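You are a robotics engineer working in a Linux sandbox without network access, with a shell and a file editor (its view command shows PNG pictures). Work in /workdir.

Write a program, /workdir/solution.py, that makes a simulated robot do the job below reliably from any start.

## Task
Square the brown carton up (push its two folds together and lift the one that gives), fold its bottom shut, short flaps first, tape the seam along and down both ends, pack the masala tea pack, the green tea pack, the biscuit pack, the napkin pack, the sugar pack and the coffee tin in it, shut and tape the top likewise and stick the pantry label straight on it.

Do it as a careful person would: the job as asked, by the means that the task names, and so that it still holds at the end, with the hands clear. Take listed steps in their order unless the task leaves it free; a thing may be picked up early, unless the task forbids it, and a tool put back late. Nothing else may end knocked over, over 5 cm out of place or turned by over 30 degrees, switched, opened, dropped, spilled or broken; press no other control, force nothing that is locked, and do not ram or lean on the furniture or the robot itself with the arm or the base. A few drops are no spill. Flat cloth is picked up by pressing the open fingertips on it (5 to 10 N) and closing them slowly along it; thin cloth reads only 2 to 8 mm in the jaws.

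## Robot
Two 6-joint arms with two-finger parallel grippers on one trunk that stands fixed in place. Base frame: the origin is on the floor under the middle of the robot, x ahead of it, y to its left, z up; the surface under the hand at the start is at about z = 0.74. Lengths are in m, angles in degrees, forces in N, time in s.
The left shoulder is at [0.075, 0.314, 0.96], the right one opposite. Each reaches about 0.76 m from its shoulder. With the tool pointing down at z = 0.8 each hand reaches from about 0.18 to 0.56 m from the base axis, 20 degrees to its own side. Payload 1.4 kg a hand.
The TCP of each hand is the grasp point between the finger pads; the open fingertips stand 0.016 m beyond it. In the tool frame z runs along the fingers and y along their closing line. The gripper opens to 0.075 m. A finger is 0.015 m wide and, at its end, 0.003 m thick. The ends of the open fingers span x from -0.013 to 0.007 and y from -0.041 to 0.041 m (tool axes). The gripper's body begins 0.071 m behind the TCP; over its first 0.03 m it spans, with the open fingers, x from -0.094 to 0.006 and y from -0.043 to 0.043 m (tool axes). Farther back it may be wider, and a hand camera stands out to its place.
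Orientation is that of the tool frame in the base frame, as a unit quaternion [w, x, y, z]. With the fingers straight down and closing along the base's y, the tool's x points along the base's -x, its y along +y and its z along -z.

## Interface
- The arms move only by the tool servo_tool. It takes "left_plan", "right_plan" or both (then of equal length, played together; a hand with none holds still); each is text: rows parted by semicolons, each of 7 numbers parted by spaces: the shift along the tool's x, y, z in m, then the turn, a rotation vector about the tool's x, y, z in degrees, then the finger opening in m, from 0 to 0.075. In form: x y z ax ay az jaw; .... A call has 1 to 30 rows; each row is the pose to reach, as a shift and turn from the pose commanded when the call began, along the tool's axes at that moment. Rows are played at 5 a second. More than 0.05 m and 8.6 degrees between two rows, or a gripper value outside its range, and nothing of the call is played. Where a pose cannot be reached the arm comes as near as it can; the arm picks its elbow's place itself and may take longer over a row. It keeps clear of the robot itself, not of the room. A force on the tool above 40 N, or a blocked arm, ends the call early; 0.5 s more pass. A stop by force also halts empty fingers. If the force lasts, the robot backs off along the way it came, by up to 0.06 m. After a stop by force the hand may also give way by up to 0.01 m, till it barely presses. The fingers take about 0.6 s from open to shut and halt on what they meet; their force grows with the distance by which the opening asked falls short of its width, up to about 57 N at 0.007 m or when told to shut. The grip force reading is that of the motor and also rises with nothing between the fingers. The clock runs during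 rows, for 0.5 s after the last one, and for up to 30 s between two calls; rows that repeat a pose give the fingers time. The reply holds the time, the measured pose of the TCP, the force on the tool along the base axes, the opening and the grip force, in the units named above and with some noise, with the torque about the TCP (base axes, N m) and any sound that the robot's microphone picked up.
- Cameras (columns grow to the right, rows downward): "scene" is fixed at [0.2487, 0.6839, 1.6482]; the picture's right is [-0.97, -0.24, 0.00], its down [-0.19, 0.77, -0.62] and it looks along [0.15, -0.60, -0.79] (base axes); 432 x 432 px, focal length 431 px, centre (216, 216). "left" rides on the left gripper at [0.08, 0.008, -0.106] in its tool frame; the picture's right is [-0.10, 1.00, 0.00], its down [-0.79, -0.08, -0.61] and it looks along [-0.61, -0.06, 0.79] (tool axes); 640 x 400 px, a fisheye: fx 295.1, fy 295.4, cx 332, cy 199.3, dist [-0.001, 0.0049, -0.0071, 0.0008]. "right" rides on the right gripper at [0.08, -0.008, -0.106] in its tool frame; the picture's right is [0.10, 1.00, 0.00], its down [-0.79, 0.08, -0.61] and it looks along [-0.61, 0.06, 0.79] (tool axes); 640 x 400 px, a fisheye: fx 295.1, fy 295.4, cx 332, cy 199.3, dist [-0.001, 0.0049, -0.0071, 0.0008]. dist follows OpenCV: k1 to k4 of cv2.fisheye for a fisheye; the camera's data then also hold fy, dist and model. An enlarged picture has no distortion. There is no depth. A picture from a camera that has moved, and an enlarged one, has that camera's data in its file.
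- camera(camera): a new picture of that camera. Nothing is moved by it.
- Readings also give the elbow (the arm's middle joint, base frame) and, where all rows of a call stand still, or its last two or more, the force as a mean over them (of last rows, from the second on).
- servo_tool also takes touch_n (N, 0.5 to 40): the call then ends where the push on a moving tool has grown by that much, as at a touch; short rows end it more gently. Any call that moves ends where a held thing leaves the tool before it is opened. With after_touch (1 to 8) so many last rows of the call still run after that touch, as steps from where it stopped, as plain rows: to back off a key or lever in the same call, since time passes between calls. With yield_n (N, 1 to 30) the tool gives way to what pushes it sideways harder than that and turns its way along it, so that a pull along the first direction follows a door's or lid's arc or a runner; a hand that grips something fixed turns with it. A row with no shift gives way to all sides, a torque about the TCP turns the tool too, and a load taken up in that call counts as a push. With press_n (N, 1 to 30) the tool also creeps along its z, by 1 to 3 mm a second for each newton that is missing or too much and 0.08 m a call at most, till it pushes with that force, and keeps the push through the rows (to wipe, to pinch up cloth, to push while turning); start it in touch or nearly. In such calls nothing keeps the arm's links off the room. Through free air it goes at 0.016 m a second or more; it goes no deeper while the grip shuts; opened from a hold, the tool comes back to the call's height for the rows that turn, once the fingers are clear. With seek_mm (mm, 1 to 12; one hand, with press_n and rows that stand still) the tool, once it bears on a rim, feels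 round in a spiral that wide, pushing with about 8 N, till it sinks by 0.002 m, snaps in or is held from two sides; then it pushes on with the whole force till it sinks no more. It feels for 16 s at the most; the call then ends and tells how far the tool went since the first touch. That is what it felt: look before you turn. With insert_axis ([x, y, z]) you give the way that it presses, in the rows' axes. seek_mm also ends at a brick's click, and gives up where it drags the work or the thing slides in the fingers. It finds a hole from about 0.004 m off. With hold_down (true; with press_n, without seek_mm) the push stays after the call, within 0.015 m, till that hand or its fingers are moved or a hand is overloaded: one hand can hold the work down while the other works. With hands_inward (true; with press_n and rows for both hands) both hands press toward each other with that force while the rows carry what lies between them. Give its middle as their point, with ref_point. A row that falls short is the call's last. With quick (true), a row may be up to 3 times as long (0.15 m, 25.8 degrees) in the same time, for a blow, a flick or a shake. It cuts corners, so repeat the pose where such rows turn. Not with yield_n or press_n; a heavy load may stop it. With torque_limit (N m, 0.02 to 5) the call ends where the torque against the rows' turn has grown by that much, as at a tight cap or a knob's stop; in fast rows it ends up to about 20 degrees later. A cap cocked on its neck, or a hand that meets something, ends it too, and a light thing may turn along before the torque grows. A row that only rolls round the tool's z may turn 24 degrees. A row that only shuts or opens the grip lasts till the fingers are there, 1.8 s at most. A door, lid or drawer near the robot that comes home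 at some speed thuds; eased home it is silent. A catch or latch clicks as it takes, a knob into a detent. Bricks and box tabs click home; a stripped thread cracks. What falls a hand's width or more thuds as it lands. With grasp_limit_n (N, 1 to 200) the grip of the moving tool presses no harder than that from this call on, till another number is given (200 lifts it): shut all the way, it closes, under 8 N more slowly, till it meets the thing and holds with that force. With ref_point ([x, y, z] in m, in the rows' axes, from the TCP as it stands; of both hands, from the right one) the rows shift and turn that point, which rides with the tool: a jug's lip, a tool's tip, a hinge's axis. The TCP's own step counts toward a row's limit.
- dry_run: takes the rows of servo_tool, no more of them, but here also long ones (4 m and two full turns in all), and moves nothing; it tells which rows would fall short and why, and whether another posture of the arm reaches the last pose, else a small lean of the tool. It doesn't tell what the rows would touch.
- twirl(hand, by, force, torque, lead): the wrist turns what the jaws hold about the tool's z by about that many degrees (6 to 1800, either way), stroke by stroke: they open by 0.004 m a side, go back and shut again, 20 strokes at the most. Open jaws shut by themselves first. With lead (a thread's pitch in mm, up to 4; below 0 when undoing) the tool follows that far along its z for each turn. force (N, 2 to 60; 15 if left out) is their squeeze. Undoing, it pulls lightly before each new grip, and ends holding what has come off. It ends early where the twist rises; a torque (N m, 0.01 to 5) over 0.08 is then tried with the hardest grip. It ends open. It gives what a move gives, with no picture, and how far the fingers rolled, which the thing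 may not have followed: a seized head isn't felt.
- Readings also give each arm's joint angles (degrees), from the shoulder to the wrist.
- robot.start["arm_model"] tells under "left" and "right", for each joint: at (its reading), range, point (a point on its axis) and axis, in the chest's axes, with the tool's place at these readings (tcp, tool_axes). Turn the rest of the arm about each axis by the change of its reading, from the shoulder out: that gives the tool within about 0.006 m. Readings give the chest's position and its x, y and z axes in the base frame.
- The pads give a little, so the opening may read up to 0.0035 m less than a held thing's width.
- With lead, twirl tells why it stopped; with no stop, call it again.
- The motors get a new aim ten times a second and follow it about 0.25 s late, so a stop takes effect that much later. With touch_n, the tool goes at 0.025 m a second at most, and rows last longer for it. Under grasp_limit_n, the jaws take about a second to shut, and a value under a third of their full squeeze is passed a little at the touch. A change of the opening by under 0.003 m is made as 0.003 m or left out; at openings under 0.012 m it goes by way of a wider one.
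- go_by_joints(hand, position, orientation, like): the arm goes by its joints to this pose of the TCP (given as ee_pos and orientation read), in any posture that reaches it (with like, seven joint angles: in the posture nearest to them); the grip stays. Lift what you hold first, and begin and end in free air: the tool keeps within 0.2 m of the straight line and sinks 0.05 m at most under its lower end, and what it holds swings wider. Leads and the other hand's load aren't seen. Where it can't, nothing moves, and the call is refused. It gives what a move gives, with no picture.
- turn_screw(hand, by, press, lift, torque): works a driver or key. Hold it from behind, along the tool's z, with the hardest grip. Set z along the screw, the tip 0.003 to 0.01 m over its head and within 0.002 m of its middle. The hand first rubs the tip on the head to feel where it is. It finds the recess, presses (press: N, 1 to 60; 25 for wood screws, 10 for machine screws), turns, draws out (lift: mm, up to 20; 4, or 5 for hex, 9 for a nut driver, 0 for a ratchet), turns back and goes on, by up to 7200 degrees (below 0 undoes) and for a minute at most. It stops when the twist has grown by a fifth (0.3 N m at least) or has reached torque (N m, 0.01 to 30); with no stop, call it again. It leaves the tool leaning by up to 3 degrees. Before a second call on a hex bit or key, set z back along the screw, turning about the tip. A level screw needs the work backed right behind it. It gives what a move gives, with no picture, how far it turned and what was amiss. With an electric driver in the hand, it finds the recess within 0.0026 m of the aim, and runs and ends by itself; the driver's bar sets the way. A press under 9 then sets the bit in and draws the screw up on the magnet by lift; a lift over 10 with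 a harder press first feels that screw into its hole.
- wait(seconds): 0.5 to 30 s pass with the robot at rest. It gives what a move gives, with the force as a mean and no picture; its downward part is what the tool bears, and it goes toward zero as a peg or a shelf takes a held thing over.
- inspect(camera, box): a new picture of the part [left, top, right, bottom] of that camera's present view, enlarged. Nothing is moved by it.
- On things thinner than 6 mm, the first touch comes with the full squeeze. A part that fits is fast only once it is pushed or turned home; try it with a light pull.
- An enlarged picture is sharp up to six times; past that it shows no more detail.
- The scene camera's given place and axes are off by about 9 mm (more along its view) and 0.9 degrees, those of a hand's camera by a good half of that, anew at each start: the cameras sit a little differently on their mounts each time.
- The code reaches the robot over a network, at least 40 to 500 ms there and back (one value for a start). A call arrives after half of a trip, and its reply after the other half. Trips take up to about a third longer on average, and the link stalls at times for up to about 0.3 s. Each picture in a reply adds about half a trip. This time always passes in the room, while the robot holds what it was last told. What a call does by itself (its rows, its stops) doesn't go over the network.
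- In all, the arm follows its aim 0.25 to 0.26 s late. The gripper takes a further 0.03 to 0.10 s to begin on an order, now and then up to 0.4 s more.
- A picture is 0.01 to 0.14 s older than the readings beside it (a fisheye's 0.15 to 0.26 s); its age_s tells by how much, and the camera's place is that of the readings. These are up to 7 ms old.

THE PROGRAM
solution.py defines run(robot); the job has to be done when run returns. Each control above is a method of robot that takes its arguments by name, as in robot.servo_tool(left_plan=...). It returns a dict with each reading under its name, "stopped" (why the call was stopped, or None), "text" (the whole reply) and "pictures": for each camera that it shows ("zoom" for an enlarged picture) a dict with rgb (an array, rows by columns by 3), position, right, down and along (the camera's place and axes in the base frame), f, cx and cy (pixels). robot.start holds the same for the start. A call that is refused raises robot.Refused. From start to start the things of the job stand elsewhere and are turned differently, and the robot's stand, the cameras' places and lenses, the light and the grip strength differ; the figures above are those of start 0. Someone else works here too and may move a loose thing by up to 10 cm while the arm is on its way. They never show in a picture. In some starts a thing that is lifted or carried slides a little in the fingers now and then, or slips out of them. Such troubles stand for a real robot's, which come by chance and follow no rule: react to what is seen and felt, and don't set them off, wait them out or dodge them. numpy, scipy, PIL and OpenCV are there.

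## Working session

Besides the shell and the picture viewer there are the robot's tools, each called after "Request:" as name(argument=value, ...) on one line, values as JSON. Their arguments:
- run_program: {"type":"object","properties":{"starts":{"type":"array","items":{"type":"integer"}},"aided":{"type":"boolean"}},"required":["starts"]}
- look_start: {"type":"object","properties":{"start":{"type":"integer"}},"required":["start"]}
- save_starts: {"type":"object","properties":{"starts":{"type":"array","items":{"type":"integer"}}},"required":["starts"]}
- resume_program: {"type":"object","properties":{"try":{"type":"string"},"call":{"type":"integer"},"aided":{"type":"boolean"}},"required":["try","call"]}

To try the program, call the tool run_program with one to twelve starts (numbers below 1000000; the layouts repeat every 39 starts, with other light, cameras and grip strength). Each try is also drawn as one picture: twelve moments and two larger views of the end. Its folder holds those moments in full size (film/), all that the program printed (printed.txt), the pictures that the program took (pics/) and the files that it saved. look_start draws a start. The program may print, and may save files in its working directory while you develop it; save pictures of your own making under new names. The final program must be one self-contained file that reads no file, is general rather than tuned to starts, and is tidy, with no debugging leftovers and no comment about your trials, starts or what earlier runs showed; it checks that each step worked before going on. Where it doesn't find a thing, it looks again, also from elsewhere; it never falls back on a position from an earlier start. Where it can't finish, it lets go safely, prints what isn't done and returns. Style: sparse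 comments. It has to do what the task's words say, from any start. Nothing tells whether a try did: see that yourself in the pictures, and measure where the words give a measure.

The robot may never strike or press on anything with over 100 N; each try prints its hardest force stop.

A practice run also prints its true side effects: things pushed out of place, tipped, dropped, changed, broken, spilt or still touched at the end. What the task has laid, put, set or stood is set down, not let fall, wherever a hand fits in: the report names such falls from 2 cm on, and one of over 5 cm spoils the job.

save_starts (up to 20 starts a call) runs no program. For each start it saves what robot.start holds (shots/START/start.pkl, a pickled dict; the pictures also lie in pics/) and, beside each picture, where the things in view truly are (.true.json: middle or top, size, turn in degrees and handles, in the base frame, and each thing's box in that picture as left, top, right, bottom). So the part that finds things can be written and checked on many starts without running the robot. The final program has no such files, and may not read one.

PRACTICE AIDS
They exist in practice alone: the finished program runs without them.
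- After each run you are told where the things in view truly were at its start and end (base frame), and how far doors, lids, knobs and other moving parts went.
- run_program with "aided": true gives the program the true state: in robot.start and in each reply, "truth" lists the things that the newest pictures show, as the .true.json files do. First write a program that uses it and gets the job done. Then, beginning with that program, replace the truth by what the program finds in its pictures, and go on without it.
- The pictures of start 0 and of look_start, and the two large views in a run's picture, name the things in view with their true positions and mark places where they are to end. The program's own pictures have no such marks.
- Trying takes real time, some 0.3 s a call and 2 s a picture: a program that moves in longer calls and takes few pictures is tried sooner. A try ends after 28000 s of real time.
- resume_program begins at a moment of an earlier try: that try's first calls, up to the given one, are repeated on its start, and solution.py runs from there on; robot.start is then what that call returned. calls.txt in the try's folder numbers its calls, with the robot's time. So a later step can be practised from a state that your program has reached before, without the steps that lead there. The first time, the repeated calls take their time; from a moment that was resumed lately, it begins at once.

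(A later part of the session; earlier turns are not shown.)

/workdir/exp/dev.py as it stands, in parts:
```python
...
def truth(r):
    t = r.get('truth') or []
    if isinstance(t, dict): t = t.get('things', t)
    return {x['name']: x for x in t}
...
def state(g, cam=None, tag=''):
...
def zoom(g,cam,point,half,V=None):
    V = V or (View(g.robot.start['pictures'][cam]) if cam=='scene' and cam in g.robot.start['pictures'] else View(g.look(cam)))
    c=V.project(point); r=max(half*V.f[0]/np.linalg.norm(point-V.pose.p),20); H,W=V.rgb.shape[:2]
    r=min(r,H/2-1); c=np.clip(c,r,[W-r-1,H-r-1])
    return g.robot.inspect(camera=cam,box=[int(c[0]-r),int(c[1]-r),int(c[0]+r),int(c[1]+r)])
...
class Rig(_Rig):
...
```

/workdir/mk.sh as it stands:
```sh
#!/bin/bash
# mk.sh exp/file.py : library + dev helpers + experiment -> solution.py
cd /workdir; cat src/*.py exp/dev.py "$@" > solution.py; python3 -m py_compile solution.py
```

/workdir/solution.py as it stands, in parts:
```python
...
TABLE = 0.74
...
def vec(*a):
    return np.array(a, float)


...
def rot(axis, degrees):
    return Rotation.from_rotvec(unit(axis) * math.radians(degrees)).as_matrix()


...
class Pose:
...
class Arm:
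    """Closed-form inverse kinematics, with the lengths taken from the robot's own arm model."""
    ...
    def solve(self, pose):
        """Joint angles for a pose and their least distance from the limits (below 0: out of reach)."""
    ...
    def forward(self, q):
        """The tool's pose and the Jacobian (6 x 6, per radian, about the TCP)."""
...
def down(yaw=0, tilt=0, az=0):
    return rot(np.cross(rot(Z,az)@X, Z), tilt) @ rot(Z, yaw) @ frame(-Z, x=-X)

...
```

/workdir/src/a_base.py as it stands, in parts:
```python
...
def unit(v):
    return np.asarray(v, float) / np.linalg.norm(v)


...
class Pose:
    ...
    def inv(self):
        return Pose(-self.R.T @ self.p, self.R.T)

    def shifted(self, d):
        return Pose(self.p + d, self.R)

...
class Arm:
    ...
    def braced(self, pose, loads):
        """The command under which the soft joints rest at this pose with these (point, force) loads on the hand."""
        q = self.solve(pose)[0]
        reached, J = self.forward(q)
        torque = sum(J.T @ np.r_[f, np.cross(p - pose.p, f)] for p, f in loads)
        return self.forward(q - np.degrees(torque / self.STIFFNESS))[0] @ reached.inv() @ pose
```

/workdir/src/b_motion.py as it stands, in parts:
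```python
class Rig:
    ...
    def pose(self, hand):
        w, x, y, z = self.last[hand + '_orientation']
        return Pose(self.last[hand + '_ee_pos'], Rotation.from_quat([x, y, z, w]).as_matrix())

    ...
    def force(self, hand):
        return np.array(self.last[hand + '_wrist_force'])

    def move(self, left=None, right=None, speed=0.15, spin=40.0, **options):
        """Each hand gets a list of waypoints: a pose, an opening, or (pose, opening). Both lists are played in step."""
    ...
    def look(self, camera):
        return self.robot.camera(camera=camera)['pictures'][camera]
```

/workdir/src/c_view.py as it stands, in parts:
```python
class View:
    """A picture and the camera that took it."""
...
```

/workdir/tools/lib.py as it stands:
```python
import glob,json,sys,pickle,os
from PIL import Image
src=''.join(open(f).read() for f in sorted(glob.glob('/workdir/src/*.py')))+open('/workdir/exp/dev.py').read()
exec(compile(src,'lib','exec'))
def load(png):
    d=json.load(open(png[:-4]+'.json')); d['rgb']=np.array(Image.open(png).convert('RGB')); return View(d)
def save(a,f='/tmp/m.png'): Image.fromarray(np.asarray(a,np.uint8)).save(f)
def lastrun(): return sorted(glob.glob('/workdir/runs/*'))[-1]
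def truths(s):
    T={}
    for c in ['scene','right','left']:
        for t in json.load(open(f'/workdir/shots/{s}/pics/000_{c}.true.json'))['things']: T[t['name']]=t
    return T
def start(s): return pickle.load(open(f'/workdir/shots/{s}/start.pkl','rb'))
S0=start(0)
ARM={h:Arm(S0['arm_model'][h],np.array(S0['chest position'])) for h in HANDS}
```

```bash
cd /workdir; python3 - <<'E'
exec(open('tools/lib.py').read())
np.set_printoptions(precision=1,suppress=True)
def comp(h,P,pt):
    q=ARM[h].solve(P)[0]; _,J=ARM[h].forward(q)
    r=pt-P.p; S=np.array([[0,-r[2],r[1]],[r[2],0,-r[0]],[-r[1],r[0],0]])
    Jt=J[:3]-S@J[3:]
    return Jt@np.diag(1/Arm.STIFFNESS)@Jt.T*1000
for h,y,z,tilt in (('left',.11,0,-10),('left',.11,0,-25),('left',.11,0,-40),('right',-.31,0,10),('right',-.31,0,35),('right',-.29,.1,35)):
    R=rot(X,tilt)@down(); pt=vec(.33,y,TABLE+z); P=Pose(pt-.016*R[:,2],R)
    print(h,tilt,comp(h,P,pt).round(1).tolist())
E
cat runs/006_start3/solution.py | tail -32; cat runs/014_start3/printed.txt | cut -c1-150 | head -30
```

```text
left -10 [[8.6, -1.8, 0.7], [-1.8, 5.5, -1.3], [0.7, -1.3, 1.7]]
left -25 [[8.6, -1.1, 0.9], [-1.1, 4.2, -1.9], [0.9, -1.9, 2.2]]
left -40 [[7.8, -0.3, 0.7], [-0.3, 3.0, -1.9], [0.7, -1.9, 2.8]]
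right 10 [[9.4, -0.8, 0.1], [-0.8, 4.5, 0.5], [0.1, 0.5, 1.3]]
right 35 [[7.3, -1.4, -0.4], [-1.4, 4.1, 1.7], [-0.4, 1.7, 2.4]]
right 35 [[6.6, -1.0, -0.4], [-1.0, 3.8, 1.7], [-0.4, 1.7, 2.4]]
    T = truth(r); SEEN.update(T)
    c = T.get('brown carton')
    s = f"{tag} C {c['centre']} yaw {c['yaw']} tilt {c['tilt']}" if c else tag
    for n,t in sorted(T.items()):
        if 'now' in t and 'carton' in n: s += ' ' + ''.join(w[0] for w in n.split()[2:]) + f"={t['now']:.0f}"
    print(s)
    return T
def keep(g, name, **kw):
    pickle.dump(dict(cmd={h:(g.cmd[h].p,g.cmd[h].R) for h in HANDS}, jaw=g.jaw, clock=g.last['clock'], **kw), open(f'/workdir/exp/{name}.pkl','wb'))
def run(robot):
    g = Rig(robot)
    T = truth(robot.start)
    c = T['brown carton']
    C = Pose([*c['centre'][:2], TABLE], rot(Z, c['yaw']+90))
    def tip(x,y,z,tilt):
        R = C.R @ rot(X, tilt) @ down()
        return Pose(C @ vec(x,y,z) - 0.016*R[:,2], R)
    g.move(left=(tip(0,0.14,0.10,-25),0), right=(tip(0,-0.31,0.10,25),0))
    show(g,'above'); state(g)
    g.move(left=tip(0,0.14,0.002,-25), right=tip(0,-0.31,0.002,25), speed=0.08)
    show(g,'down')
    robot.camera(camera='left');robot.camera(camera='right')
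    g.move(left=tip(0,0.122,0.002,-25), right=tip(0,-0.288,0.002,35), speed=0.03)
    show(g,'push'); state(g,'scene')
    for a in (10,25,45,70,90,105):
        ca,sa = math.cos(math.radians(a)), math.sin(math.radians(a))
        g.move(left=tip(0,0.122,0.002,-25-min(a,60)/3), right=tip(0,-0.125-0.16*ca,0.16*sa,35), speed=0.06)
        show(g,str(a)); state(g,'scene')
    g.move(right=tip(0,-0.22,0.2,35), speed=0.06)
    state(g,'scene')
    robot.wait(seconds=5)
    state(g,'scene')
push t=7.1 l at [0.333, 0.113, 0.756] off [-2, 2, 0] [0.0, 0.1, 0.1] F [-1, 0, 0] w 0.0 q [20, 35, 119, 18, 66, 19] 
push t=7.1 r at [0.315, -0.296, 0.771] off [1, -3, 1] [-1.2, -0.4, 0.1] F [0, 0, 0] w 0.0492 q [-19, 36, 121, 36, 53, -21] 
 C [0.328, -0.015, 0.742] yaw -92.0 tilt 0 bbf=0 btf=0 bw=178 lbf=0 ltf=0 lw=2 rbf=-0
lift t=9.5 l at [0.333, 0.112, 0.756] off [-1, 7, 1] [0.8, 0.3, 0.3] F [-1, 3, 2] w 0.0 q [21, 35, 119, 18, 67, 20] 
lift t=9.5 r at [0.313, -0.296, 0.788] off [-1, -6, -6] [-2.2, -0.1, 0.4] F [0, -2, -1] w 0.0492 q [-21, 35, 119, 42, 50, -24] 
 C [0.328, -0.015, 0.746] yaw -93.0 tilt 2 bbf=0 btf=0 bw=178 lbf=0 ltf=0 lw=2 rbf=-0
sq t=10.9 l at [0.333, 0.11, 0.756] off [-1, 17, 1] [3.0, 0.6, 0.7] F [1, 5, 4] w 0.0 q [21, 36, 118, 18, 67, 20] 
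sq t=10.9 r at [0.319, -0.296, 0.789] off [4, -17, -10] [-4.6, -1.5, 0.4] F [2, -6, -2] w 0.0494 q [-20, 35, 119, 41, 50, -24] 
 C [0.33, -0.017, 0.747] yaw -92.0 tilt 2 bbf=0 btf=0 bw=178 lbf=0 ltf=0 lw=2 rbf=-0
sq t=12.2 l at [0.333, 0.108, 0.756] off [0, 26, 1] [4.9, 0.7, 1.2] F [1, 10, 8] w 0.0 q [21, 36, 118, 18, 67, 21] 
sq t=12.2 r at [0.325, -0.296, 0.786] off [11, -28, -14] [-7.1, -3.5, 0.8] F [0, -10, 0] w 0.0497 q [-20, 34, 119, 38, 49, -24] 
 C [0.332, -0.018, 0.746] yaw -91.0 tilt 2 bbf=0 btf=0 bw=178 lbf=0 ltf=0 lw=2 rbf=-0
sq t=13.4 l at [0.332, 0.106, 0.755] off [0, 36, 0] [7.0, 1.3, 1.9] F [3, 14, 11] w 0.0 q [22, 36, 118, 18, 67, 22] 
sq t=13.4 r at [0.335, -0.295, 0.781] off [19, -38, -18] [-10.1, -5.9, 0.8] F [1, -12, 0] w 0.0499 q [-19, 34, 120, 35, 49, -23] 
 C [0.335, -0.018, 0.745] yaw -89.0 tilt 1 bbf=0 btf=0 bw=178 lbf=0 ltf=0 lw=2 rbf=-0
sq t=14.7 l at [0.332, 0.106, 0.754] off [0, 47, 0] [9.0, 1.5, 2.4] F [0, 19, 16] w 0.0 q [22, 36, 118, 18, 67, 23] 
sq t=14.7 r at [0.341, -0.294, 0.776] off [25, -47, -24] [-12.6, -7.6, 0.7] F [0, -13, 0] w 0.0502 q [-19, 35, 120, 32, 49, -23] 
 C [0.337, -0.018, 0.744] yaw -88.0 tilt 1 bbf=0 bw=178 lbf=0 ltf=0 lw=2 rbf=-0
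30 t=16.7 l at [0.337, 0.088, 0.757] off [0, 0, 0] [0.0, 0.0, 0.0] F [-1, 0, 1] w 0.0 q [23, 36, 118, 14, 65, 25] stopped in row 5 (left hand): the fo
30 t=16.7 r at [0.311, -0.322, 0.801] off [0, 0, 0] [0.0, 0.0, 0.0] F [0, -1, -1] w 0.0492 q [-26, 38, 113, 53, 48, -34] stopped in row 5 (left hand):
 C [0.312, -0.046, 0.751] yaw -90.0 tilt 4 bbf=0 btf=0 bw=178 lbf=0 ltf=0 lw=2 rbf=-0
55 t=18.7 l at [0.337, 0.086, 0.753] off [5, 30, 0] [5.8, 1.7, 3.7] F [0, 18, 13] w 0.0 q [19, 39, 121, 7, 54, 25] 
55 t=18.7 r at [0.331, -0.3, 0.857] off [17, -32, -12] [-7.5, -5.6, -0.1] F [0, -13, 1] w 0.0497 q [-22, 25, 114, 53, 47, -26] 
 C [0.318, -0.04, 0.77] yaw -88.0 tilt 13 bbf=0 btf=0 bw=178 lbf=0 ltf=0 lw=2 rbf=-0
80 t=20.4 l at [0.337, 0.09, 0.753] off [0, 0, 0] [0.0, 0.0, 0.0] F [0, 3, 1] w 0.0 q [17, 40, 123, 4, 49, 24] stopped in row 5 (right hand): the forc
80 t=20.4 r at [0.345, -0.272, 0.869] off [0, 0, 0] [0.0, 0.0, 0.0] F [-1, -1, 0] w 0.0492 q [-15, 20, 117, 47, 48, -17] stopped in row 5 (right hand)
 C [0.327, -0.044, 0.743] yaw -86.0 tilt 1 bbf=-0 btf=0 bw=138 lbf=-0 ltf=-0 lw=42 rbf=-0
95 t=22.9 l at [0.338, 0.089, 0.752] off [0, 0, 0] [0.0, 0.0, 0.0] F [0, 0, 0] w 0.0 q [16, 42, 123, 1, 46, 24] stopped in row 7 (left hand): the forc
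95 t=22.9 r at [0.33, -0.181, 0.909] off [0, 0, 0] [0.0, 0.0, 0.0] F [-2, 0, 0] w 0.0499 q [1, 11, 119, 44, 48, 6] stopped in row 7 (left hand): the f
 C [0.321, -0.046, 0.744] yaw -90.0 tilt 1 bbf=-0 btf=0 bw=95 lbf=-0 ltf=-0 lw=85 rbf=-0
```

```bash
cd /workdir; cat >> exp/dev.py <<'E'
def start_no(): return int(os.getcwd().split('start')[-1])
def brief(T):
    c=T.get('brown carton'); s=f"C {c['centre']} y{c['yaw']:.0f} t{c['tilt']}" if c else ''
    for n,t in sorted(T.items()):
        if 'now' in t and 'carton' in n: s += ' ' + ''.join(w[0] for w in n.split()[2:]) + f"={t['now']:.0f}"
    return s
def theta(T):
    for n in ('left','right'):
        if f'brown carton {n} wall' in T: return T[f'brown carton {n} wall']['now']
    return 180-T['brown carton back wall']['now']
E
cat > exp/e5.py <<'E'
def run(robot):
    g = Rig(robot)
    T = truth(robot.start)
    c = T['brown carton']
    C = Pose([*c['centre'][:2], TABLE], rot(Z, c['yaw']+90))
    def tip(y,z,tilt):
        R = C.R @ rot(X, tilt) @ down()
        return Pose(C @ vec(0,y,z) - 0.016*R[:,2], R)
    def rtip(y,z,tilt,F):
        d=unit(vec(0,y-0.125,z))
        return g.arm['right'].braced(tip(y,z,tilt),[(C@vec(0,y,z),F*C.R@d)])
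    plans={3:[(-5,25,0.03),(-5,25,0.09),(-5,25,0.15)],42:[(-35,25,0.03),(-35,25,0.09),(-35,25,0.15)],81:[(-15,5,0.03),(-15,5,0.09),(-15,5,0.15)]}[start_no()]
    tl,tr,_=plans[0]
    g.move(left=(tip(0.14,0.10,tl),0), right=(tip(-0.315,0.10,tr),0))
    g.look('scene')
    g.move(left=tip(0.14,-0.003,tl), right=tip(-0.315,-0.002,tr), speed=0.08)
    g.move(left=tip(0.11,-0.003,tl), right=tip(-0.28,-0.002,tr), speed=0.04)
    for tl,tr,h in plans:
        y=0.125-math.sqrt(0.42**2-h*h)
        for F in (4,7,10,13,16):
            g.move(left=tip(0.125-0.0045*F,-0.003,tl), right=rtip(y,h,tr,F), speed=0.05)
            T=truth(g.last)
            print(tl,tr,h,F,np.round(g.force('left')),np.round(g.force('right')),np.round(g.pose('right').p,3),'t',T['brown carton']['tilt'],'th',theta(T),g.ended or '')
            if theta(T)>8: break
        if theta(T)>8: break
        g.move(left=tip(0.125-0.0045*4,-0.003,tl), right=rtip(y,h,tr,4), speed=0.05)
    g.look('scene');g.look('left');g.look('right')
E
./mk.sh exp/e5.py
```

```text
(no output)
```

Request:
run_program(starts=[3,42,81], aided=true)

```text
start 3: the program ran to its end; ended at 37 s after 25 calls; force stops 0; side effects: st carton right is still touched; st carton left is still touched; picture: runs/016_start3/film.png
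truly, at the start (base frame, m): brown carton middle [0.328, -0.017, 0.742], turned -93.0 degrees; masala tea pack middle [0.52, 0.28, 0.76], turned -1.0 degrees; brown carton inside top [0.284, -0.015, 0.828], turned -93.0 degrees; green tea pack middle [0.282, 0.382, 0.76], turned -158.0 degrees; biscuit pack middle [0.581, -0.032, 0.755], turned -87.0 degrees; napkin pack middle [0.407, 0.249, 0.753], turned 154.0 degrees; sugar pack middle [0.286, 0.231, 0.757], turned 143.0 degrees; coffee tin middle [0.544, 0.103, 0.76], turned 125.0 degrees; pantry label middle [0.687, -0.228, 0.815], turned -55.0 degrees; brown carton front bottom flap middle [0.235, -0.013, 0.742], turned to 0.0 degrees (shut 90.0, open 0.0); brown carton left bottom flap middle [0.24, 0.027, 0.749], turned to 0.0 degrees (shut 90.0, open 0.0); brown carton left wall middle [0.33, 0.023, 0.749], turned to 2.0 degrees (shut 90.0, open 0.0); brown carton back bottom flap middle [0.227, -0.183, 0.752], turned to 0.0 degrees (shut 90.0, open 0.0); brown carton back wall middle [0.321, -0.187, 0.752], turned to 178.0 degrees (shut 90.0, open 0.0); brown carton left top flap middle [0.42, 0.019, 0.749], turned to 0.0 degrees (shut 90.0, open 0.0); brown carton front top flap middle [0.422, -0.021, 0.742], turned to 0.0 degrees (shut 90.0, open 0.0)
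truly, at the end (base frame, m): brown carton middle [0.327, -0.009, 0.786], turned -93.0 degrees; masala tea pack middle [0.52, 0.28, 0.76], turned -1.0 degrees; brown carton inside top [0.284, 0.024, 0.867], turned -93.0 degrees; green tea pack middle [0.282, 0.382, 0.76], turned -158.0 degrees; biscuit pack middle [0.581, -0.032, 0.755], turned -87.0 degrees; napkin pack middle [0.407, 0.249, 0.753], turned 154.0 degrees; sugar pack middle [0.286, 0.231, 0.757], turned 143.0 degrees; coffee tin middle [0.544, 0.103, 0.76], turned 125.0 degrees; pantry label middle [0.687, -0.228, 0.815], turned -55.0 degrees; brown carton left wall middle [0.329, 0.031, 0.778], turned to 2.0 degrees (shut 90.0, open 0.0); brown carton right wall middle [0.317, -0.204, 0.863], turned to 2.0 degrees (shut 90.0, open 0.0); brown carton left top flap middle [0.419, 0.027, 0.778], turned to 0.0 degrees (shut 90.0, open 0.0); brown carton left bottom flap middle [0.239, 0.036, 0.778], turned to 0.0 degrees (shut 90.0, open 0.0); brown carton right bottom flap middle [0.227, -0.199, 0.863], turned to -0.0 degrees (shut 90.0, open 0.0); brown carton back wall middle [0.319, -0.164, 0.856], turned to 178.0 degrees (shut 90.0, open 0.0); brown carton front top flap middle [0.421, -0.013, 0.786], turned to -0.0 degrees (shut 90.0, open 0.0)
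truly, parts that move: brown carton front bottom flap turns from 90 (shut) to 0 (open) degrees: 0 at the start, 0 to 0 on the way, 0 at the end; brown carton left bottom flap turns from 90 (shut) to 0 (open) degrees: 0 at the start, 0 to 0 on the way, 0 at the end; brown carton left wall turns from 90 (shut) to 0 (open) degrees: 2 at the start, 2 to 2 on the way, 2 at the end; brown carton back bottom flap turns from 90 (shut) to 0 (open) degrees: 0 at the start, 0 to 0 on the way, 0 at the end; brown carton back wall turns from 90 (shut) to 0 (open) degrees: 178 at the start, 178 to 178 on the way, 178 at the end; brown carton left top flap turns from 90 (shut) to 0 (open) degrees: 0 at the start, 0 to 0 on the way, 0 at the end; brown carton front top flap turns from 90 (shut) to 0 (open) degrees: 0 at the start, 0 to 0 on the way, -0 at the end; brown carton right wall turns from 90 (shut) to 0 (open) degrees: 2 at the start, 2 to 2 on the way, 2 at the end
-5 25 0.03 4 [-0.  4.  4.] [-1. -3. -3.] [ 0.311 -0.313  0.783] t 4 th 2.0 
-5 25 0.03 7 [-1.  8.  4.] [ 0. -5. -0.] [ 0.311 -0.313  0.783] t 4 th 2.0 
-5 25 0.03 10 [ 1. 10.  7.] [  1. -10.   0.] [ 0.311 -0.312  0.785] t 4 th 2.0 
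-5 25 0.03 13 [ 0. 13.  5.] [  2. -12.  -2.] [ 0.312 -0.311  0.786] t 4 th 2.0 
-5 25 0.03 16 [ 2. 14.  6.] [  0. -13.  -0.] [ 0.312 -0.31   0.786] t 4 th 2.0 
-5 25 0.09 4 [0. 2. 4.] [-0. -3. -0.] [ 0.312 -0.305  0.842] t 12 th 2.0 
-5 25 0.09 7 [0. 7. 4.] [-1. -5. -0.] [ 0.312 -0.304  0.843] t 12 th 2.0 
-5 25 0.09 10 [ 0. 10.  5.] [ 0. -8.  1.] [ 0.314 -0.304  0.844] t 12 th 2.0 
-5 25 0.09 13 [ 1. 12.  6.] [  0. -11.   1.] [ 0.314 -0.303  0.846] t 12 th 2.0 
-5 25 0.09 16 [ 0. 14.  4.] [  2. -16.   2.] [ 0.315 -0.303  0.846] t 12 th 2.0 
-5 25 0.15 4 [1. 2. 4.] [-0. -3. -1.] [ 0.314 -0.289  0.901] t 20 th 2.0 
-5 25 0.15 7 [-0.  7.  4.] [-0. -6.  0.] [ 0.314 -0.288  0.902] t 20 th 2.0 
-5 25 0.15 10 [-0.  9.  4.] [-1. -8.  2.] [ 0.315 -0.287  0.904] t 21 th 2.0 
-5 25 0.15 13 [ 1. 12.  5.] [  1. -10.   3.] [ 0.316 -0.287  0.904] t 21 th 2.0 
-5 25 0.15 16 [ 1. 14.  6.] [ -1. -13.   4.] [ 0.317 -0.286  0.905] t 21 th 2.0

start 42: the program ran to its end; ended at 35 s after 25 calls; force stops 0; side effects: st carton is still touched; st carton right is still touched; st carton left is still touched; picture: runs/016_start42/film.png
truly, at the start (base frame, m): brown carton middle [0.328, -0.017, 0.742], turned -93.0 degrees; masala tea pack middle [0.519, 0.28, 0.76], turned -1.0 degrees; brown carton inside top [0.284, -0.015, 0.828], turned -93.0 degrees; green tea pack middle [0.282, 0.382, 0.76], turned -158.0 degrees; biscuit pack middle [0.582, -0.032, 0.755], turned -87.0 degrees; napkin pack middle [0.407, 0.25, 0.753], turned 154.0 degrees; sugar pack middle [0.286, 0.231, 0.757], turned 143.0 degrees; coffee tin middle [0.544, 0.103, 0.76], turned 125.0 degrees; pantry label middle [0.687, -0.228, 0.815], turned -55.0 degrees; brown carton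 back wall middle [0.321, -0.187, 0.752], turned to 178.0 degrees (shut 90.0, open 0.0); brown carton left wall middle [0.33, 0.023, 0.749], turned to 2.0 degrees (shut 90.0, open 0.0); brown carton front bottom flap middle [0.235, -0.013, 0.742], turned to 0.0 degrees (shut 90.0, open 0.0); brown carton front top flap middle [0.422, -0.021, 0.742], turned to 0.0 degrees (shut 90.0, open 0.0); brown carton back bottom flap middle [0.227, -0.182, 0.752], turned to 0.0 degrees (shut 90.0, open 0.0); brown carton left bottom flap middle [0.24, 0.027, 0.749], turned to 0.0 degrees (shut 90.0, open 0.0); brown carton back top flap middle [0.414, -0.191, 0.752], turned to 0.0 degrees (shut 90.0, open 0.0)
truly, at the end (base frame, m): brown carton middle [0.327, -0.014, 0.786], turned -93.0 degrees; masala tea pack middle [0.519, 0.28, 0.76], turned -1.0 degrees; brown carton inside top [0.284, 0.019, 0.867], turned -93.0 degrees; green tea pack middle [0.282, 0.382, 0.76], turned -158.0 degrees; biscuit pack middle [0.582, -0.032, 0.755], turned -87.0 degrees; napkin pack middle [0.407, 0.25, 0.753], turned 154.0 degrees; sugar pack middle [0.286, 0.231, 0.757], turned 143.0 degrees; coffee tin middle [0.544, 0.103, 0.76], turned 125.0 degrees; pantry label middle [0.687, -0.228, 0.815], turned -55.0 degrees; brown carton left wall middle [0.329, 0.026, 0.778], turned to 2.0 degrees (shut 90.0, open 0.0); brown carton right wall middle [0.317, -0.209, 0.863], turned to 2.0 degrees (shut 90.0, open 0.0); brown carton left top flap middle [0.418, 0.022, 0.778], turned to 0.0 degrees (shut 90.0, open 0.0); brown carton left bottom flap middle [0.239, 0.031, 0.778], turned to 0.0 degrees (shut 90.0, open 0.0); brown carton right bottom flap middle [0.227, -0.205, 0.863], turned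 to -0.0 degrees (shut 90.0, open 0.0); brown carton back wall middle [0.319, -0.169, 0.855], turned to 178.0 degrees (shut 90.0, open 0.0); brown carton front bottom flap middle [0.233, -0.009, 0.786], turned to 0.1 degrees (shut 90.0, open 0.0)
truly, parts that move: brown carton back wall turns from 90 (shut) to 0 (open) degrees: 178 at the start, 178 to 178 on the way, 178 at the end; brown carton left wall turns from 90 (shut) to 0 (open) degrees: 2 at the start, 2 to 2 on the way, 2 at the end; brown carton front bottom flap turns from 90 (shut) to 0 (open) degrees: 0 at the start, 0 to 0.1 on the way, 0.1 at the end; brown carton front top flap turns from 90 (shut) to 0 (open) degrees: 0 at the start, 0 to 0 on the way, -0 at the end; brown carton back bottom flap turns from 90 (shut) to 0 (open) degrees: 0 at the start, 0 to 0 on the way, 0 at the end; brown carton left bottom flap turns from 90 (shut) to 0 (open) degrees: 0 at the start, 0 to 0 on the way, 0 at the end; brown carton back top flap turns from 90 (shut) to 0 (open) degrees: 0 at the start, 0 to 0 on the way, 0 at the end; brown carton right wall turns from 90 (shut) to 0 (open) degrees: 2 at the start, 2 to 2 on the way, 2 at the end
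-35 25 0.03 4 [0. 7. 6.] [-0. -3. -2.] [ 0.314 -0.318  0.781] t 3 th 2.0 
-35 25 0.03 7 [ 1. 12.  9.] [-2. -6.  1.] [ 0.315 -0.317  0.784] t 4 th 2.0 
-35 25 0.03 10 [-0. 18. 14.] [-4. -9.  1.] [ 0.316 -0.317  0.783] t 4 th 2.0 
-35 25 0.03 13 [ 1. 22. 18.] [  1. -13.  -0.] [ 0.316 -0.317  0.784] t 4 th 2.0 
-35 25 0.03 16 [ 1. 26. 22.] [ -2. -14.   0.] [ 0.316 -0.316  0.784] t 4 th 2.0 
-35 25 0.09 4 [-2.  4.  5.] [ 1. -6. -2.] [ 0.312 -0.31   0.841] t 12 th 2.0 
-35 25 0.09 7 [-1. 12.  8.] [ 0. -8.  1.] [ 0.314 -0.309  0.843] t 12 th 2.0 
-35 25 0.09 10 [-2. 19. 15.] [ 0. -9.  1.] [ 0.314 -0.309  0.843] t 12 th 2.0 
-35 25 0.09 13 [ 0. 22. 18.] [ -1. -12.   2.] [ 0.316 -0.308  0.844] t 12 th 2.0 
-35 25 0.09 16 [ 2. 24. 22.] [  1. -15.   2.] [ 0.316 -0.308  0.844] t 12 th 2.0 
-35 25 0.15 4 [-2.  5.  5.] [ 0. -3. -3.] [ 0.314 -0.294  0.9  ] t 20 th 2.0 
-35 25 0.15 7 [-1. 12.  8.] [ 1. -7.  1.] [ 0.315 -0.292  0.903] t 21 th 2.0 
-35 25 0.15 10 [ 1. 18. 15.] [ 1. -9.  3.] [ 0.316 -0.292  0.904] t 21 th 2.0 
-35 25 0.15 13 [ 1. 23. 17.] [  1. -12.   3.] [ 0.318 -0.292  0.904] t 21 th 2.0 
-35 25 0.15 16 [ 1. 26. 23.] [  1. -14.   5.] [ 0.319 -0.291  0.904] t 21 th 2.0

start 81: the program ran to its end; ended at 37 s after 25 calls; force stops 0; side effects: st carton right is still touched; st carton left is still touched; picture: runs/016_start81/film.png
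truly, at the start (base frame, m): brown carton middle [0.328, -0.017, 0.742], turned -93.0 degrees; masala tea pack middle [0.519, 0.28, 0.76], turned -1.0 degrees; brown carton inside top [0.284, -0.015, 0.828], turned -93.0 degrees; green tea pack middle [0.282, 0.382, 0.76], turned -158.0 degrees; biscuit pack middle [0.582, -0.032, 0.755], turned -87.0 degrees; napkin pack middle [0.407, 0.25, 0.753], turned 154.0 degrees; sugar pack middle [0.286, 0.231, 0.757], turned 143.0 degrees; coffee tin middle [0.544, 0.103, 0.76], turned 125.0 degrees; pantry label middle [0.687, -0.228, 0.815], turned -55.0 degrees; brown carton front bottom flap middle [0.235, -0.013, 0.742], turned to 0.0 degrees (shut 90.0, open 0.0); brown carton left bottom flap middle [0.24, 0.027, 0.749], turned to 0.0 degrees (shut 90.0, open 0.0); brown carton left wall middle [0.33, 0.023, 0.749], turned to 2.0 degrees (shut 90.0, open 0.0); brown carton back bottom flap middle [0.227, -0.182, 0.752], turned to 0.0 degrees (shut 90.0, open 0.0); brown carton back wall middle [0.321, -0.187, 0.752], turned to 178.0 degrees (shut 90.0, open 0.0); brown carton left top flap middle [0.42, 0.019, 0.749], turned to 0.0 degrees (shut 90.0, open 0.0); brown carton front top flap middle [0.422, -0.021, 0.742], turned to 0.0 degrees (shut 90.0, open 0.0)
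truly, at the end (base frame, m): brown carton middle [0.327, -0.008, 0.786], turned -93.0 degrees; masala tea pack middle [0.519, 0.28, 0.76], turned -1.0 degrees; brown carton inside top [0.284, 0.025, 0.867], turned -93.0 degrees; green tea pack middle [0.282, 0.382, 0.76], turned -158.0 degrees; biscuit pack middle [0.582, -0.032, 0.755], turned -87.0 degrees; napkin pack middle [0.407, 0.25, 0.753], turned 154.0 degrees; sugar pack middle [0.286, 0.231, 0.757], turned 143.0 degrees; coffee tin middle [0.544, 0.103, 0.76], turned 125.0 degrees; pantry label middle [0.687, -0.228, 0.815], turned -55.0 degrees; brown carton left wall middle [0.329, 0.032, 0.779], turned to 2.1 degrees (shut 90.0, open 0.0); brown carton right wall middle [0.318, -0.203, 0.863], turned to 2.1 degrees (shut 90.0, open 0.0); brown carton left top flap middle [0.419, 0.028, 0.778], turned to 0.0 degrees (shut 90.0, open 0.0); brown carton left bottom flap middle [0.239, 0.036, 0.779], turned to 0.0 degrees (shut 90.0, open 0.0); brown carton right bottom flap middle [0.228, -0.199, 0.863], turned to -0.0 degrees (shut 90.0, open 0.0); brown carton back wall middle [0.32, -0.163, 0.856], turned to 177.9 degrees (shut 90.0, open 0.0); brown carton front top flap middle [0.421, -0.013, 0.786], turned to 0.0 degrees (shut 90.0, open 0.0)
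truly, parts that move: brown carton front bottom flap turns from 90 (shut) to 0 (open) degrees: 0 at the start, 0 to 0 on the way, 0 at the end; brown carton left bottom flap turns from 90 (shut) to 0 (open) degrees: 0 at the start, 0 to 0 on the way, 0 at the end; brown carton left wall turns from 90 (shut) to 0 (open) degrees: 2 at the start, 2 to 2.1 on the way, 2.1 at the end; brown carton back bottom flap turns from 90 (shut) to 0 (open) degrees: 0 at the start, 0 to 0 on the way, 0 at the end; brown carton back wall turns from 90 (shut) to 0 (open) degrees: 178 at the start, 177.9 to 178 on the way, 177.9 at the end; brown carton left top flap turns from 90 (shut) to 0 (open) degrees: 0 at the start, 0 to 0 on the way, 0 at the end; brown carton front top flap turns from 90 (shut) to 0 (open) degrees: 0 at the start, 0 to 0 on the way, 0 at the end; brown carton back top flap turns from 90 (shut) to 0 (open) degrees: 0 at the start, 0 to 0 on the way, 0 at the end
-15 5 0.03 4 [-0.  5.  4.] [-2. -3. -2.] [ 0.311 -0.311  0.783] t 4 th 2.0 
-15 5 0.03 7 [-2. 10.  8.] [-0. -7. -1.] [ 0.313 -0.31   0.784] t 4 th 2.0 
-15 5 0.03 10 [-1. 12.  6.] [  2. -10.  -0.] [ 0.313 -0.31   0.785] t 4 th 2.0 
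-15 5 0.03 13 [ 1. 13.  8.] [  1. -12.  -1.] [ 0.313 -0.309  0.785] t 4 th 2.0 
-15 5 0.03 16 [ 1. 16. 11.] [ -0. -14.  -0.] [ 0.313 -0.308  0.785] t 4 th 2.1 
-15 5 0.09 4 [2. 4. 5.] [-1. -4. -1.] [ 0.313 -0.303  0.842] t 12 th 2.0 
-15 5 0.09 7 [-1.  9.  6.] [-1. -6.  0.] [ 0.314 -0.302  0.844] t 12 th 2.1 
-15 5 0.09 10 [-1. 11.  4.] [ -2. -10.   2.] [ 0.314 -0.301  0.844] t 12 th 2.1 
-15 5 0.09 13 [ 0. 13. 11.] [ -1. -14.  -0.] [ 0.314 -0.3    0.845] t 12 th 2.1 
-15 5 0.09 16 [ 1. 15. 11.] [ -3. -13.   2.] [ 0.314 -0.3    0.845] t 12 th 2.1 
-15 5 0.15 4 [1. 2. 6.] [ 3. -4.  0.] [ 0.314 -0.286  0.902] t 20 th 2.1 
-15 5 0.15 7 [-1.  9.  7.] [ 1. -6.  3.] [ 0.315 -0.284  0.904] t 21 th 2.1 
-15 5 0.15 10 [-1. 11.  9.] [-1. -9.  2.] [ 0.315 -0.284  0.904] t 21 th 2.1 
-15 5 0.15 13 [-1. 14. 10.] [ -0. -12.   4.] [ 0.315 -0.283  0.905] t 21 th 2.1 
-15 5 0.15 16 [-0. 16. 10.] [ -0. -16.   5.] [ 0.315 -0.283  0.905] t 21 th 2.1
```

```bash
cd /workdir
cat > exp/e5.py <<'E'
def run(robot):
    g = Rig(robot)
    T = truth(robot.start)
    c = T['brown carton']
    C = Pose([*c['centre'][:2], TABLE], rot(Z, c['yaw']+90))
    W=0.04
    def tip(y,z,tilt,side=0):
        R = C.R @ rot(X, tilt) @ down()
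        return Pose(C @ vec(0,y,z) - 0.016*R[:,2]+side*R[:,1], R)
    def rtip(y,z,tilt,F):
        d=unit(vec(0,y-0.125,z))
        return g.arm['right'].braced(tip(y,z,tilt,W/2),[(C@vec(0,y,z),F*C.R@d)])
    tl,tr=-45,30
    g.move(left=(tip(0.14,0.10,tl),0), right=(rtip(-0.315,0.10,tr,0),W))
    V=View(g.look('scene'))
    g.move(left=tip(0.14,-0.001,tl), right=rtip(-0.315,0.01,tr,0), speed=0.08)
    for h in (0.010,0.008,0.012,0.006):
        g.move(left=tip(0.125,-0.001,tl), right=[rtip(-0.315,h,tr,0)]*2, speed=0.05)
        z=(g.pose('right')@vec(0,-W/2,0.016))[2]-TABLE
        g.move(left=tip(0.12,-0.001,tl), right=rtip(-0.287,h+0.001,tr,0), speed=0.03)
        print('h',h,z,g.pose('right')@vec(0,-W/2,0.016))
        zoom(g,'right',C@vec(0,-0.295,0.01),0.03)
        g.look('scene')
        for F in (5,9,13,17,21):
            g.move(left=tip(0.125-0.003*F,-0.001,tl), right=rtip(-0.295,h+0.02,tr,F), speed=0.05)
            T=truth(g.last)
            print(h,F,np.round(g.force('left')),np.round(g.force('right')),np.round(g.pose('right')@vec(0,-W/2,0.016),3),'t',T['brown carton']['tilt'],'th',theta(T),g.ended or '')
            if theta(T)>8: break
        if theta(T)>8: break
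        g.move(left=tip(0.12,-0.001,tl), right=rtip(-0.29,h,tr,0), speed=0.05)
    g.look('scene');g.look('left');g.look('right')
E
./mk.sh exp/e5.py
```

```text
(no output)
```

Request:
run_program(starts=[3], aided=true)

```text
start 3: the program ran to its end; ended at 16 s after 14 calls; force stops 0; side effects: st carton is still touched; st carton back is still touched; st carton left is still touched; picture: runs/017_start3/film.png
truly, at the start (base frame, m): brown carton middle [0.328, -0.017, 0.742], turned -93.0 degrees; masala tea pack middle [0.52, 0.28, 0.76], turned -1.0 degrees; brown carton inside top [0.284, -0.015, 0.828], turned -93.0 degrees; green tea pack middle [0.282, 0.382, 0.76], turned -158.0 degrees; biscuit pack middle [0.581, -0.032, 0.755], turned -87.0 degrees; napkin pack middle [0.407, 0.249, 0.753], turned 154.0 degrees; sugar pack middle [0.286, 0.231, 0.757], turned 143.0 degrees; coffee tin middle [0.544, 0.103, 0.76], turned 125.0 degrees; pantry label middle [0.687, -0.228, 0.815], turned -55.0 degrees; brown carton front bottom flap middle [0.235, -0.013, 0.742], turned to 0.0 degrees (shut 90.0, open 0.0); brown carton left bottom flap middle [0.24, 0.027, 0.749], turned to 0.0 degrees (shut 90.0, open 0.0); brown carton left wall middle [0.33, 0.023, 0.749], turned to 2.0 degrees (shut 90.0, open 0.0); brown carton back bottom flap middle [0.227, -0.183, 0.752], turned to 0.0 degrees (shut 90.0, open 0.0); brown carton back wall middle [0.321, -0.187, 0.752], turned to 178.0 degrees (shut 90.0, open 0.0); brown carton left top flap middle [0.42, 0.019, 0.749], turned to 0.0 degrees (shut 90.0, open 0.0); brown carton front top flap middle [0.422, -0.021, 0.742], turned to 0.0 degrees (shut 90.0, open 0.0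)
truly, at the end (base frame, m): brown carton middle [0.33, -0.022, 0.742], turned -92.0 degrees; masala tea pack middle [0.52, 0.28, 0.76], turned -1.0 degrees; brown carton inside top [0.285, -0.02, 0.828], turned -92.0 degrees; green tea pack middle [0.282, 0.382, 0.76], turned -158.0 degrees; biscuit pack middle [0.581, -0.032, 0.755], turned -87.0 degrees; napkin pack middle [0.407, 0.249, 0.753], turned 154.0 degrees; sugar pack middle [0.286, 0.231, 0.757], turned 143.0 degrees; coffee tin middle [0.544, 0.103, 0.76], turned 125.0 degrees; pantry label middle [0.687, -0.228, 0.815], turned -55.0 degrees; brown carton right wall middle [0.321, -0.231, 0.754], turned to 8.2 degrees (shut 90.0, open 0.0); brown carton left wall middle [0.331, 0.019, 0.758], turned to 8.2 degrees (shut 90.0, open 0.0); brown carton back wall middle [0.323, -0.19, 0.77], turned to 171.8 degrees (shut 90.0, open 0.0); brown carton right bottom flap middle [0.231, -0.227, 0.754], turned to -0.0 degrees (shut 90.0, open 0.0); brown carton right top flap middle [0.411, -0.235, 0.754], turned to -0.0 degrees (shut 90.0, open 0.0); brown carton left top flap middle [0.421, 0.016, 0.758], turned to 0.0 degrees (shut 90.0, open 0.0); brown carton left bottom flap middle [0.241, 0.023, 0.758], turned to 0.0 degrees (shut 90.0, open 0.0)
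truly, parts that move: brown carton front bottom flap turns from 90 (shut) to 0 (open) degrees: 0 at the start, 0 to 0 on the way, 0 at the end; brown carton left bottom flap turns from 90 (shut) to 0 (open) degrees: 0 at the start, 0 to 0 on the way, 0 at the end; brown carton left wall turns from 90 (shut) to 0 (open) degrees: 2 at the start, 2 to 8.2 on the way, 8.2 at the end; brown carton back bottom flap turns from 90 (shut) to 0 (open) degrees: 0 at the start, 0 to 0 on the way, 0 at the end; brown carton back wall turns from 90 (shut) to 0 (open) degrees: 178 at the start, 171.8 to 178 on the way, 171.8 at the end; brown carton left top flap turns from 90 (shut) to 0 (open) degrees: 0 at the start, 0 to 0 on the way, 0 at the end; brown carton front top flap turns from 90 (shut) to 0 (open) degrees: 0 at the start, 0 to 0 on the way, 0 at the end; brown carton right wall turns from 90 (shut) to 0 (open) degrees: 2 at the start, 2 to 8.2 on the way, 8.2 at the end
h 0.01 0.011095414433138329 [ 0.31325359 -0.30898275  0.75051389]
0.01 5 [1. 6. 5.] [-0. -4. -2.] [ 0.311 -0.308  0.768] t 2 th 2.0 
0.01 9 [ 2. 11.  6.] [ 2. -9. -1.] [ 0.312 -0.309  0.769] t 1 th 6.1 
0.01 13 [-1. 18. 11.] [  1. -12.   0.] [ 0.314 -0.308  0.77 ] t 0 th 8.2
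```

```bash
cd /workdir
cat > exp/e5.py <<'E'
def run(robot):
    g = Rig(robot)
    T = truth(robot.start)
    c = T['brown carton']
    C = Pose([*c['centre'][:2], TABLE], rot(Z, c['yaw']+90))
    W=0.04
    def tip(y,z,tilt,side=0):
        R = C.R @ rot(X, tilt) @ down()
        return Pose(C @ vec(0,y,z) - 0.016*R[:,2]+side*R[:,1], R)
    def rtip(y,z,tilt,F,d=None):
        d=unit(vec(0,y-0.125,z)) if d is None else unit(d)
        return g.arm['right'].braced(tip(y,z,tilt,W/2),[(C@vec(0,y,z),F*C.R@d)])
    def arc(a,F,dy=0,tilt=30):
        ca,sa = math.cos(math.radians(a)), math.sin(math.radians(a))
        return rtip(-0.125+dy-0.17*ca,0.004+0.17*sa,tilt,F,vec(0,-0.25-0.17*ca,0.17*sa) if a<=100 else vec(0,-0.2,1))
    def rep(tag):
        T=truth(g.last); print(tag,np.round(g.force('left')),np.round(g.force('right')),np.round(g.pose('right')@vec(0,-W/2,0.016),3),T['brown carton']['centre'],'t',T['brown carton']['tilt'],'th',theta(T),g.ended or '')
    tl,tr=-45,30
    g.move(left=(tip(0.14,0.10,tl),0), right=(rtip(-0.315,0.10,tr,0),W))
    V=View(g.look('scene'))
    g.move(left=tip(0.14,-0.001,tl), right=rtip(-0.315,0.01,tr,0), speed=0.08)
    h=0.01
    g.move(left=tip(0.12,-0.001,tl), right=rtip(-0.287,h+0.001,tr,0), speed=0.03)
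    g.move(left=tip(0.125-0.003*10,-0.001,tl), right=rtip(-0.295,h+0.02,tr,10), speed=0.05); rep('pop')
    for a,F,dy in ((25,7,0),(45,4,0),(65,4,-0.03),(85,4,-0.06),(100,4,-0.07)):
        g.move(left=tip(0.125+dy-0.003*F,-0.001,tl), right=arc(a,F,dy,30+a/8), speed=0.08); rep(a)
    g.look('scene')
    g.move(right=arc(104,8,-0.07,40)); rep(104)
    g.move(left=tip(0.22,0.1,-45)); rep('left off')
    for a in (120,135,150):
        g.move(right=arc(a,6,-0.07,35), speed=0.08); rep(a)
    g.look('scene')
    g.move(right=[arc(a,1,-0.07,35) for a in (135,120,105,90)], speed=0.08); rep('back')
    g.move(right=g.cmd['right'].shifted(vec(0,-0.06,0.05)), speed=0.08)
    state(g,'scene')
    robot.wait(seconds=10)
    state(g,'scene')
E
./mk.sh exp/e5.py
```

```text
(no output)
```

Request:
run_program(starts=[3], aided=true)

```text
start 3: the program ran to its end; ended at 43 s after 22 calls; force stops 2, the hardest at 40 N; side effects: none; picture: runs/018_start3/film.png
truly, at the start (base frame, m): brown carton middle [0.328, -0.017, 0.742], turned -93.0 degrees; masala tea pack middle [0.52, 0.28, 0.76], turned -1.0 degrees; brown carton inside top [0.284, -0.015, 0.828], turned -93.0 degrees; green tea pack middle [0.282, 0.382, 0.76], turned -158.0 degrees; biscuit pack middle [0.581, -0.032, 0.755], turned -87.0 degrees; napkin pack middle [0.407, 0.249, 0.753], turned 154.0 degrees; sugar pack middle [0.286, 0.231, 0.757], turned 143.0 degrees; coffee tin middle [0.544, 0.103, 0.76], turned 125.0 degrees; pantry label middle [0.687, -0.228, 0.815], turned -55.0 degrees; brown carton front bottom flap middle [0.235, -0.013, 0.742], turned to 0.0 degrees (shut 90.0, open 0.0); brown carton left bottom flap middle [0.24, 0.027, 0.749], turned to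 0.0 degrees (shut 90.0, open 0.0); brown carton left wall middle [0.33, 0.023, 0.749], turned to 2.0 degrees (shut 90.0, open 0.0); brown carton back bottom flap middle [0.227, -0.183, 0.752], turned to 0.0 degrees (shut 90.0, open 0.0); brown carton back wall middle [0.321, -0.187, 0.752], turned to 178.0 degrees (shut 90.0, open 0.0); brown carton left top flap middle [0.42, 0.019, 0.749], turned to 0.0 degrees (shut 90.0, open 0.0); brown carton front top flap middle [0.422, -0.021, 0.742], turned to 0.0 degrees (shut 90.0, open 0.0)
truly, at the end (base frame, m): brown carton middle [0.323, -0.075, 0.742], turned -90.0 degrees; masala tea pack middle [0.52, 0.28, 0.76], turned -1.0 degrees; brown carton inside top [0.278, -0.075, 0.828], turned -90.0 degrees; green tea pack middle [0.282, 0.382, 0.76], turned -158.0 degrees; biscuit pack middle [0.581, -0.032, 0.755], turned -87.0 degrees; napkin pack middle [0.407, 0.249, 0.753], turned 154.0 degrees; sugar pack middle [0.286, 0.231, 0.757], turned 143.0 degrees; coffee tin middle [0.544, 0.103, 0.76], turned 125.0 degrees; pantry label middle [0.687, -0.228, 0.815], turned -55.0 degrees; brown carton right wall middle [0.324, -0.215, 0.827], turned to 80.5 degrees (shut 90.0, open 0.0); brown carton left wall middle [0.322, 0.038, 0.828], turned to 80.5 degrees (shut 90.0, open 0.0); brown carton back wall middle [0.323, -0.103, 0.913], turned to 99.5 degrees (shut 90.0, open 0.0); brown carton left top flap middle [0.412, 0.039, 0.828], turned to 0.0 degrees (shut 90.0, open 0.0); brown carton right bottom flap middle [0.234, -0.216, 0.827], turned to -0.0 degrees (shut 90.0, open 0.0); brown carton right top flap middle [0.414, -0.215, 0.827], turned to -0.0 degrees (shut 90.0, open 0.0); brown carton back bottom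 flap middle [0.229, -0.103, 0.913], turned to 0.0 degrees (shut 90.0, open 0.0)
truly, parts that move: brown carton front bottom flap turns from 90 (shut) to 0 (open) degrees: 0 at the start, 0 to 0 on the way, 0 at the end; brown carton left bottom flap turns from 90 (shut) to 0 (open) degrees: 0 at the start, 0 to 0 on the way, 0 at the end; brown carton left wall turns from 90 (shut) to 0 (open) degrees: 2 at the start, 2 to 135 on the way, 80.5 at the end; brown carton back bottom flap turns from 90 (shut) to 0 (open) degrees: 0 at the start, 0 to 0 on the way, 0 at the end; brown carton back wall turns from 90 (shut) to 0 (open) degrees: 178 at the start, 45 to 178 on the way, 99.5 at the end; brown carton left top flap turns from 90 (shut) to 0 (open) degrees: 0 at the start, 0 to 0 on the way, 0 at the end; brown carton front top flap turns from 90 (shut) to 0 (open) degrees: 0 at the start, 0 to 0 on the way, 0 at the end; brown carton right wall turns from 90 (shut) to 0 (open) degrees: 2 at the start, 2 to 135 on the way, 80.5 at the end
pop [ 1. 14.  8.] [-2. -8.  1.] [ 0.313 -0.309  0.77 ] [0.329, -0.022, 0.742] t 0 th 8.3 
25 [1. 6. 6.] [ 0. -8. -2.] [ 0.314 -0.305  0.81 ] [0.329, -0.022, 0.754] t 5 th 8.4 
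45 [-0.  3.  2.] [-0. -5.  0.] [ 0.315 -0.269  0.858] [0.329, -0.021, 0.742] t 0 th 42.1 
65 [-0. 15.  7.] [-2. -3. -1.] [ 0.315 -0.244  0.893] [0.328, -0.025, 0.747] t 2 th 52.9 
85 [1. 1. 0.] [ 0. -1.  0.] [ 0.317 -0.241  0.897] [0.33, -0.031, 0.745] t 1 th 57.8 stopped in row 2 (left hand): the force on the tool passed its limit at 40 N (the readings are from after the stop); the commanded pose is now the measured one
100 [0. 1. 0.] [-1.  0.  1.] [ 0.32  -0.212  0.905] [0.33, -0.034, 0.742] t 0 th 71.6 stopped in row 5 (left hand): the force on the tool passed its limit at 40 N (the readings are from after the stop); the commanded pose is now the measured one
104 [-0.  2.  2.] [-1. -3.  8.] [ 0.322 -0.173  0.911] [0.33, -0.034, 0.743] t 0 th 85.7 
left off [-0. -1. -1.] [ 1. -2.  8.] [ 0.322 -0.172  0.911] [0.33, -0.034, 0.742] t 0 th 85.5 
120 [ 0.  0. -1.] [2. 1. 7.] [ 0.326 -0.114  0.905] [0.33, -0.034, 0.742] t 0 th 105.8 
135 [ 1.  0. -1.] [-0.  1.  4.] [ 0.327 -0.077  0.874] [0.326, -0.058, 0.742] t 0 th 129.6 
150 [-0. -0.  0.] [-3. -5. 18.] [ 0.337 -0.05   0.861] [0.331, -0.045, 0.742] t 0 th 135.0 
back [ 0. -0. -1.] [ 0.  1. -1.] [ 0.317 -0.206  0.914] [0.323, -0.075, 0.742] t 0 th 87.9 
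 C [0.323, -0.075, 0.742] yaw -90.0 tilt 0 bbf=0 btf=0 bw=100 ltf=0 lw=80 rbf=-0 rw=80
 C [0.323, -0.075, 0.742] yaw -90.0 tilt 0 bbf=0 btf=0 bw=100 ltf=0 lw=80 rbf=-0 rw=80
```

```bash
cd /workdir
python3 - <<'E'
exec(open('tools/lib.py').read())
ITEMS=['masala tea pack','green tea pack','biscuit pack','napkin pack','sugar pack','coffee tin']
import cv2
img=np.full((640,900,3),255,np.uint8)
def px(p): return (int(450-p[1]*900),int(480-p[0]*900))
rows=[]
for s in range(39):
    T=truths(s); c=T['brown carton']; C=Pose([*c['centre'][:2],0],rot(Z,c['yaw']+90)).inv()
    dl=9;db=9;n=0
    for k in ITEMS+['pantry label']:
        if k not in T: continue
        n+=1
        t=T[k]; R=rot(Z,t['yaw']); a,b=np.array(t['size'][:2])/2
        P=C@np.array([np.array(t['centre'])+R@vec(i*a,j*b,0) for i,j in((1,1),(1,-1),(-1,-1),(-1,1))])
        cv2.polylines(img,[np.array([px(p) for p in P])],True,(200,0,0) if k in ITEMS else (0,0,200))
    rows.append((s,c['centre'][0],c['centre'][1],c['yaw']+90,n))
cv2.polylines(img,[np.array([px(p) for p in ((.135,.125),(.135,-.295),(-.135,-.295),(-.135,.125))])],True,(0,150,0),2)
save(img)
print([r for r in rows])
E
```

```text
Traceback (most recent call last):
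  File "<stdin>", line 8, in <module>
KeyError: 'brown carton'
```

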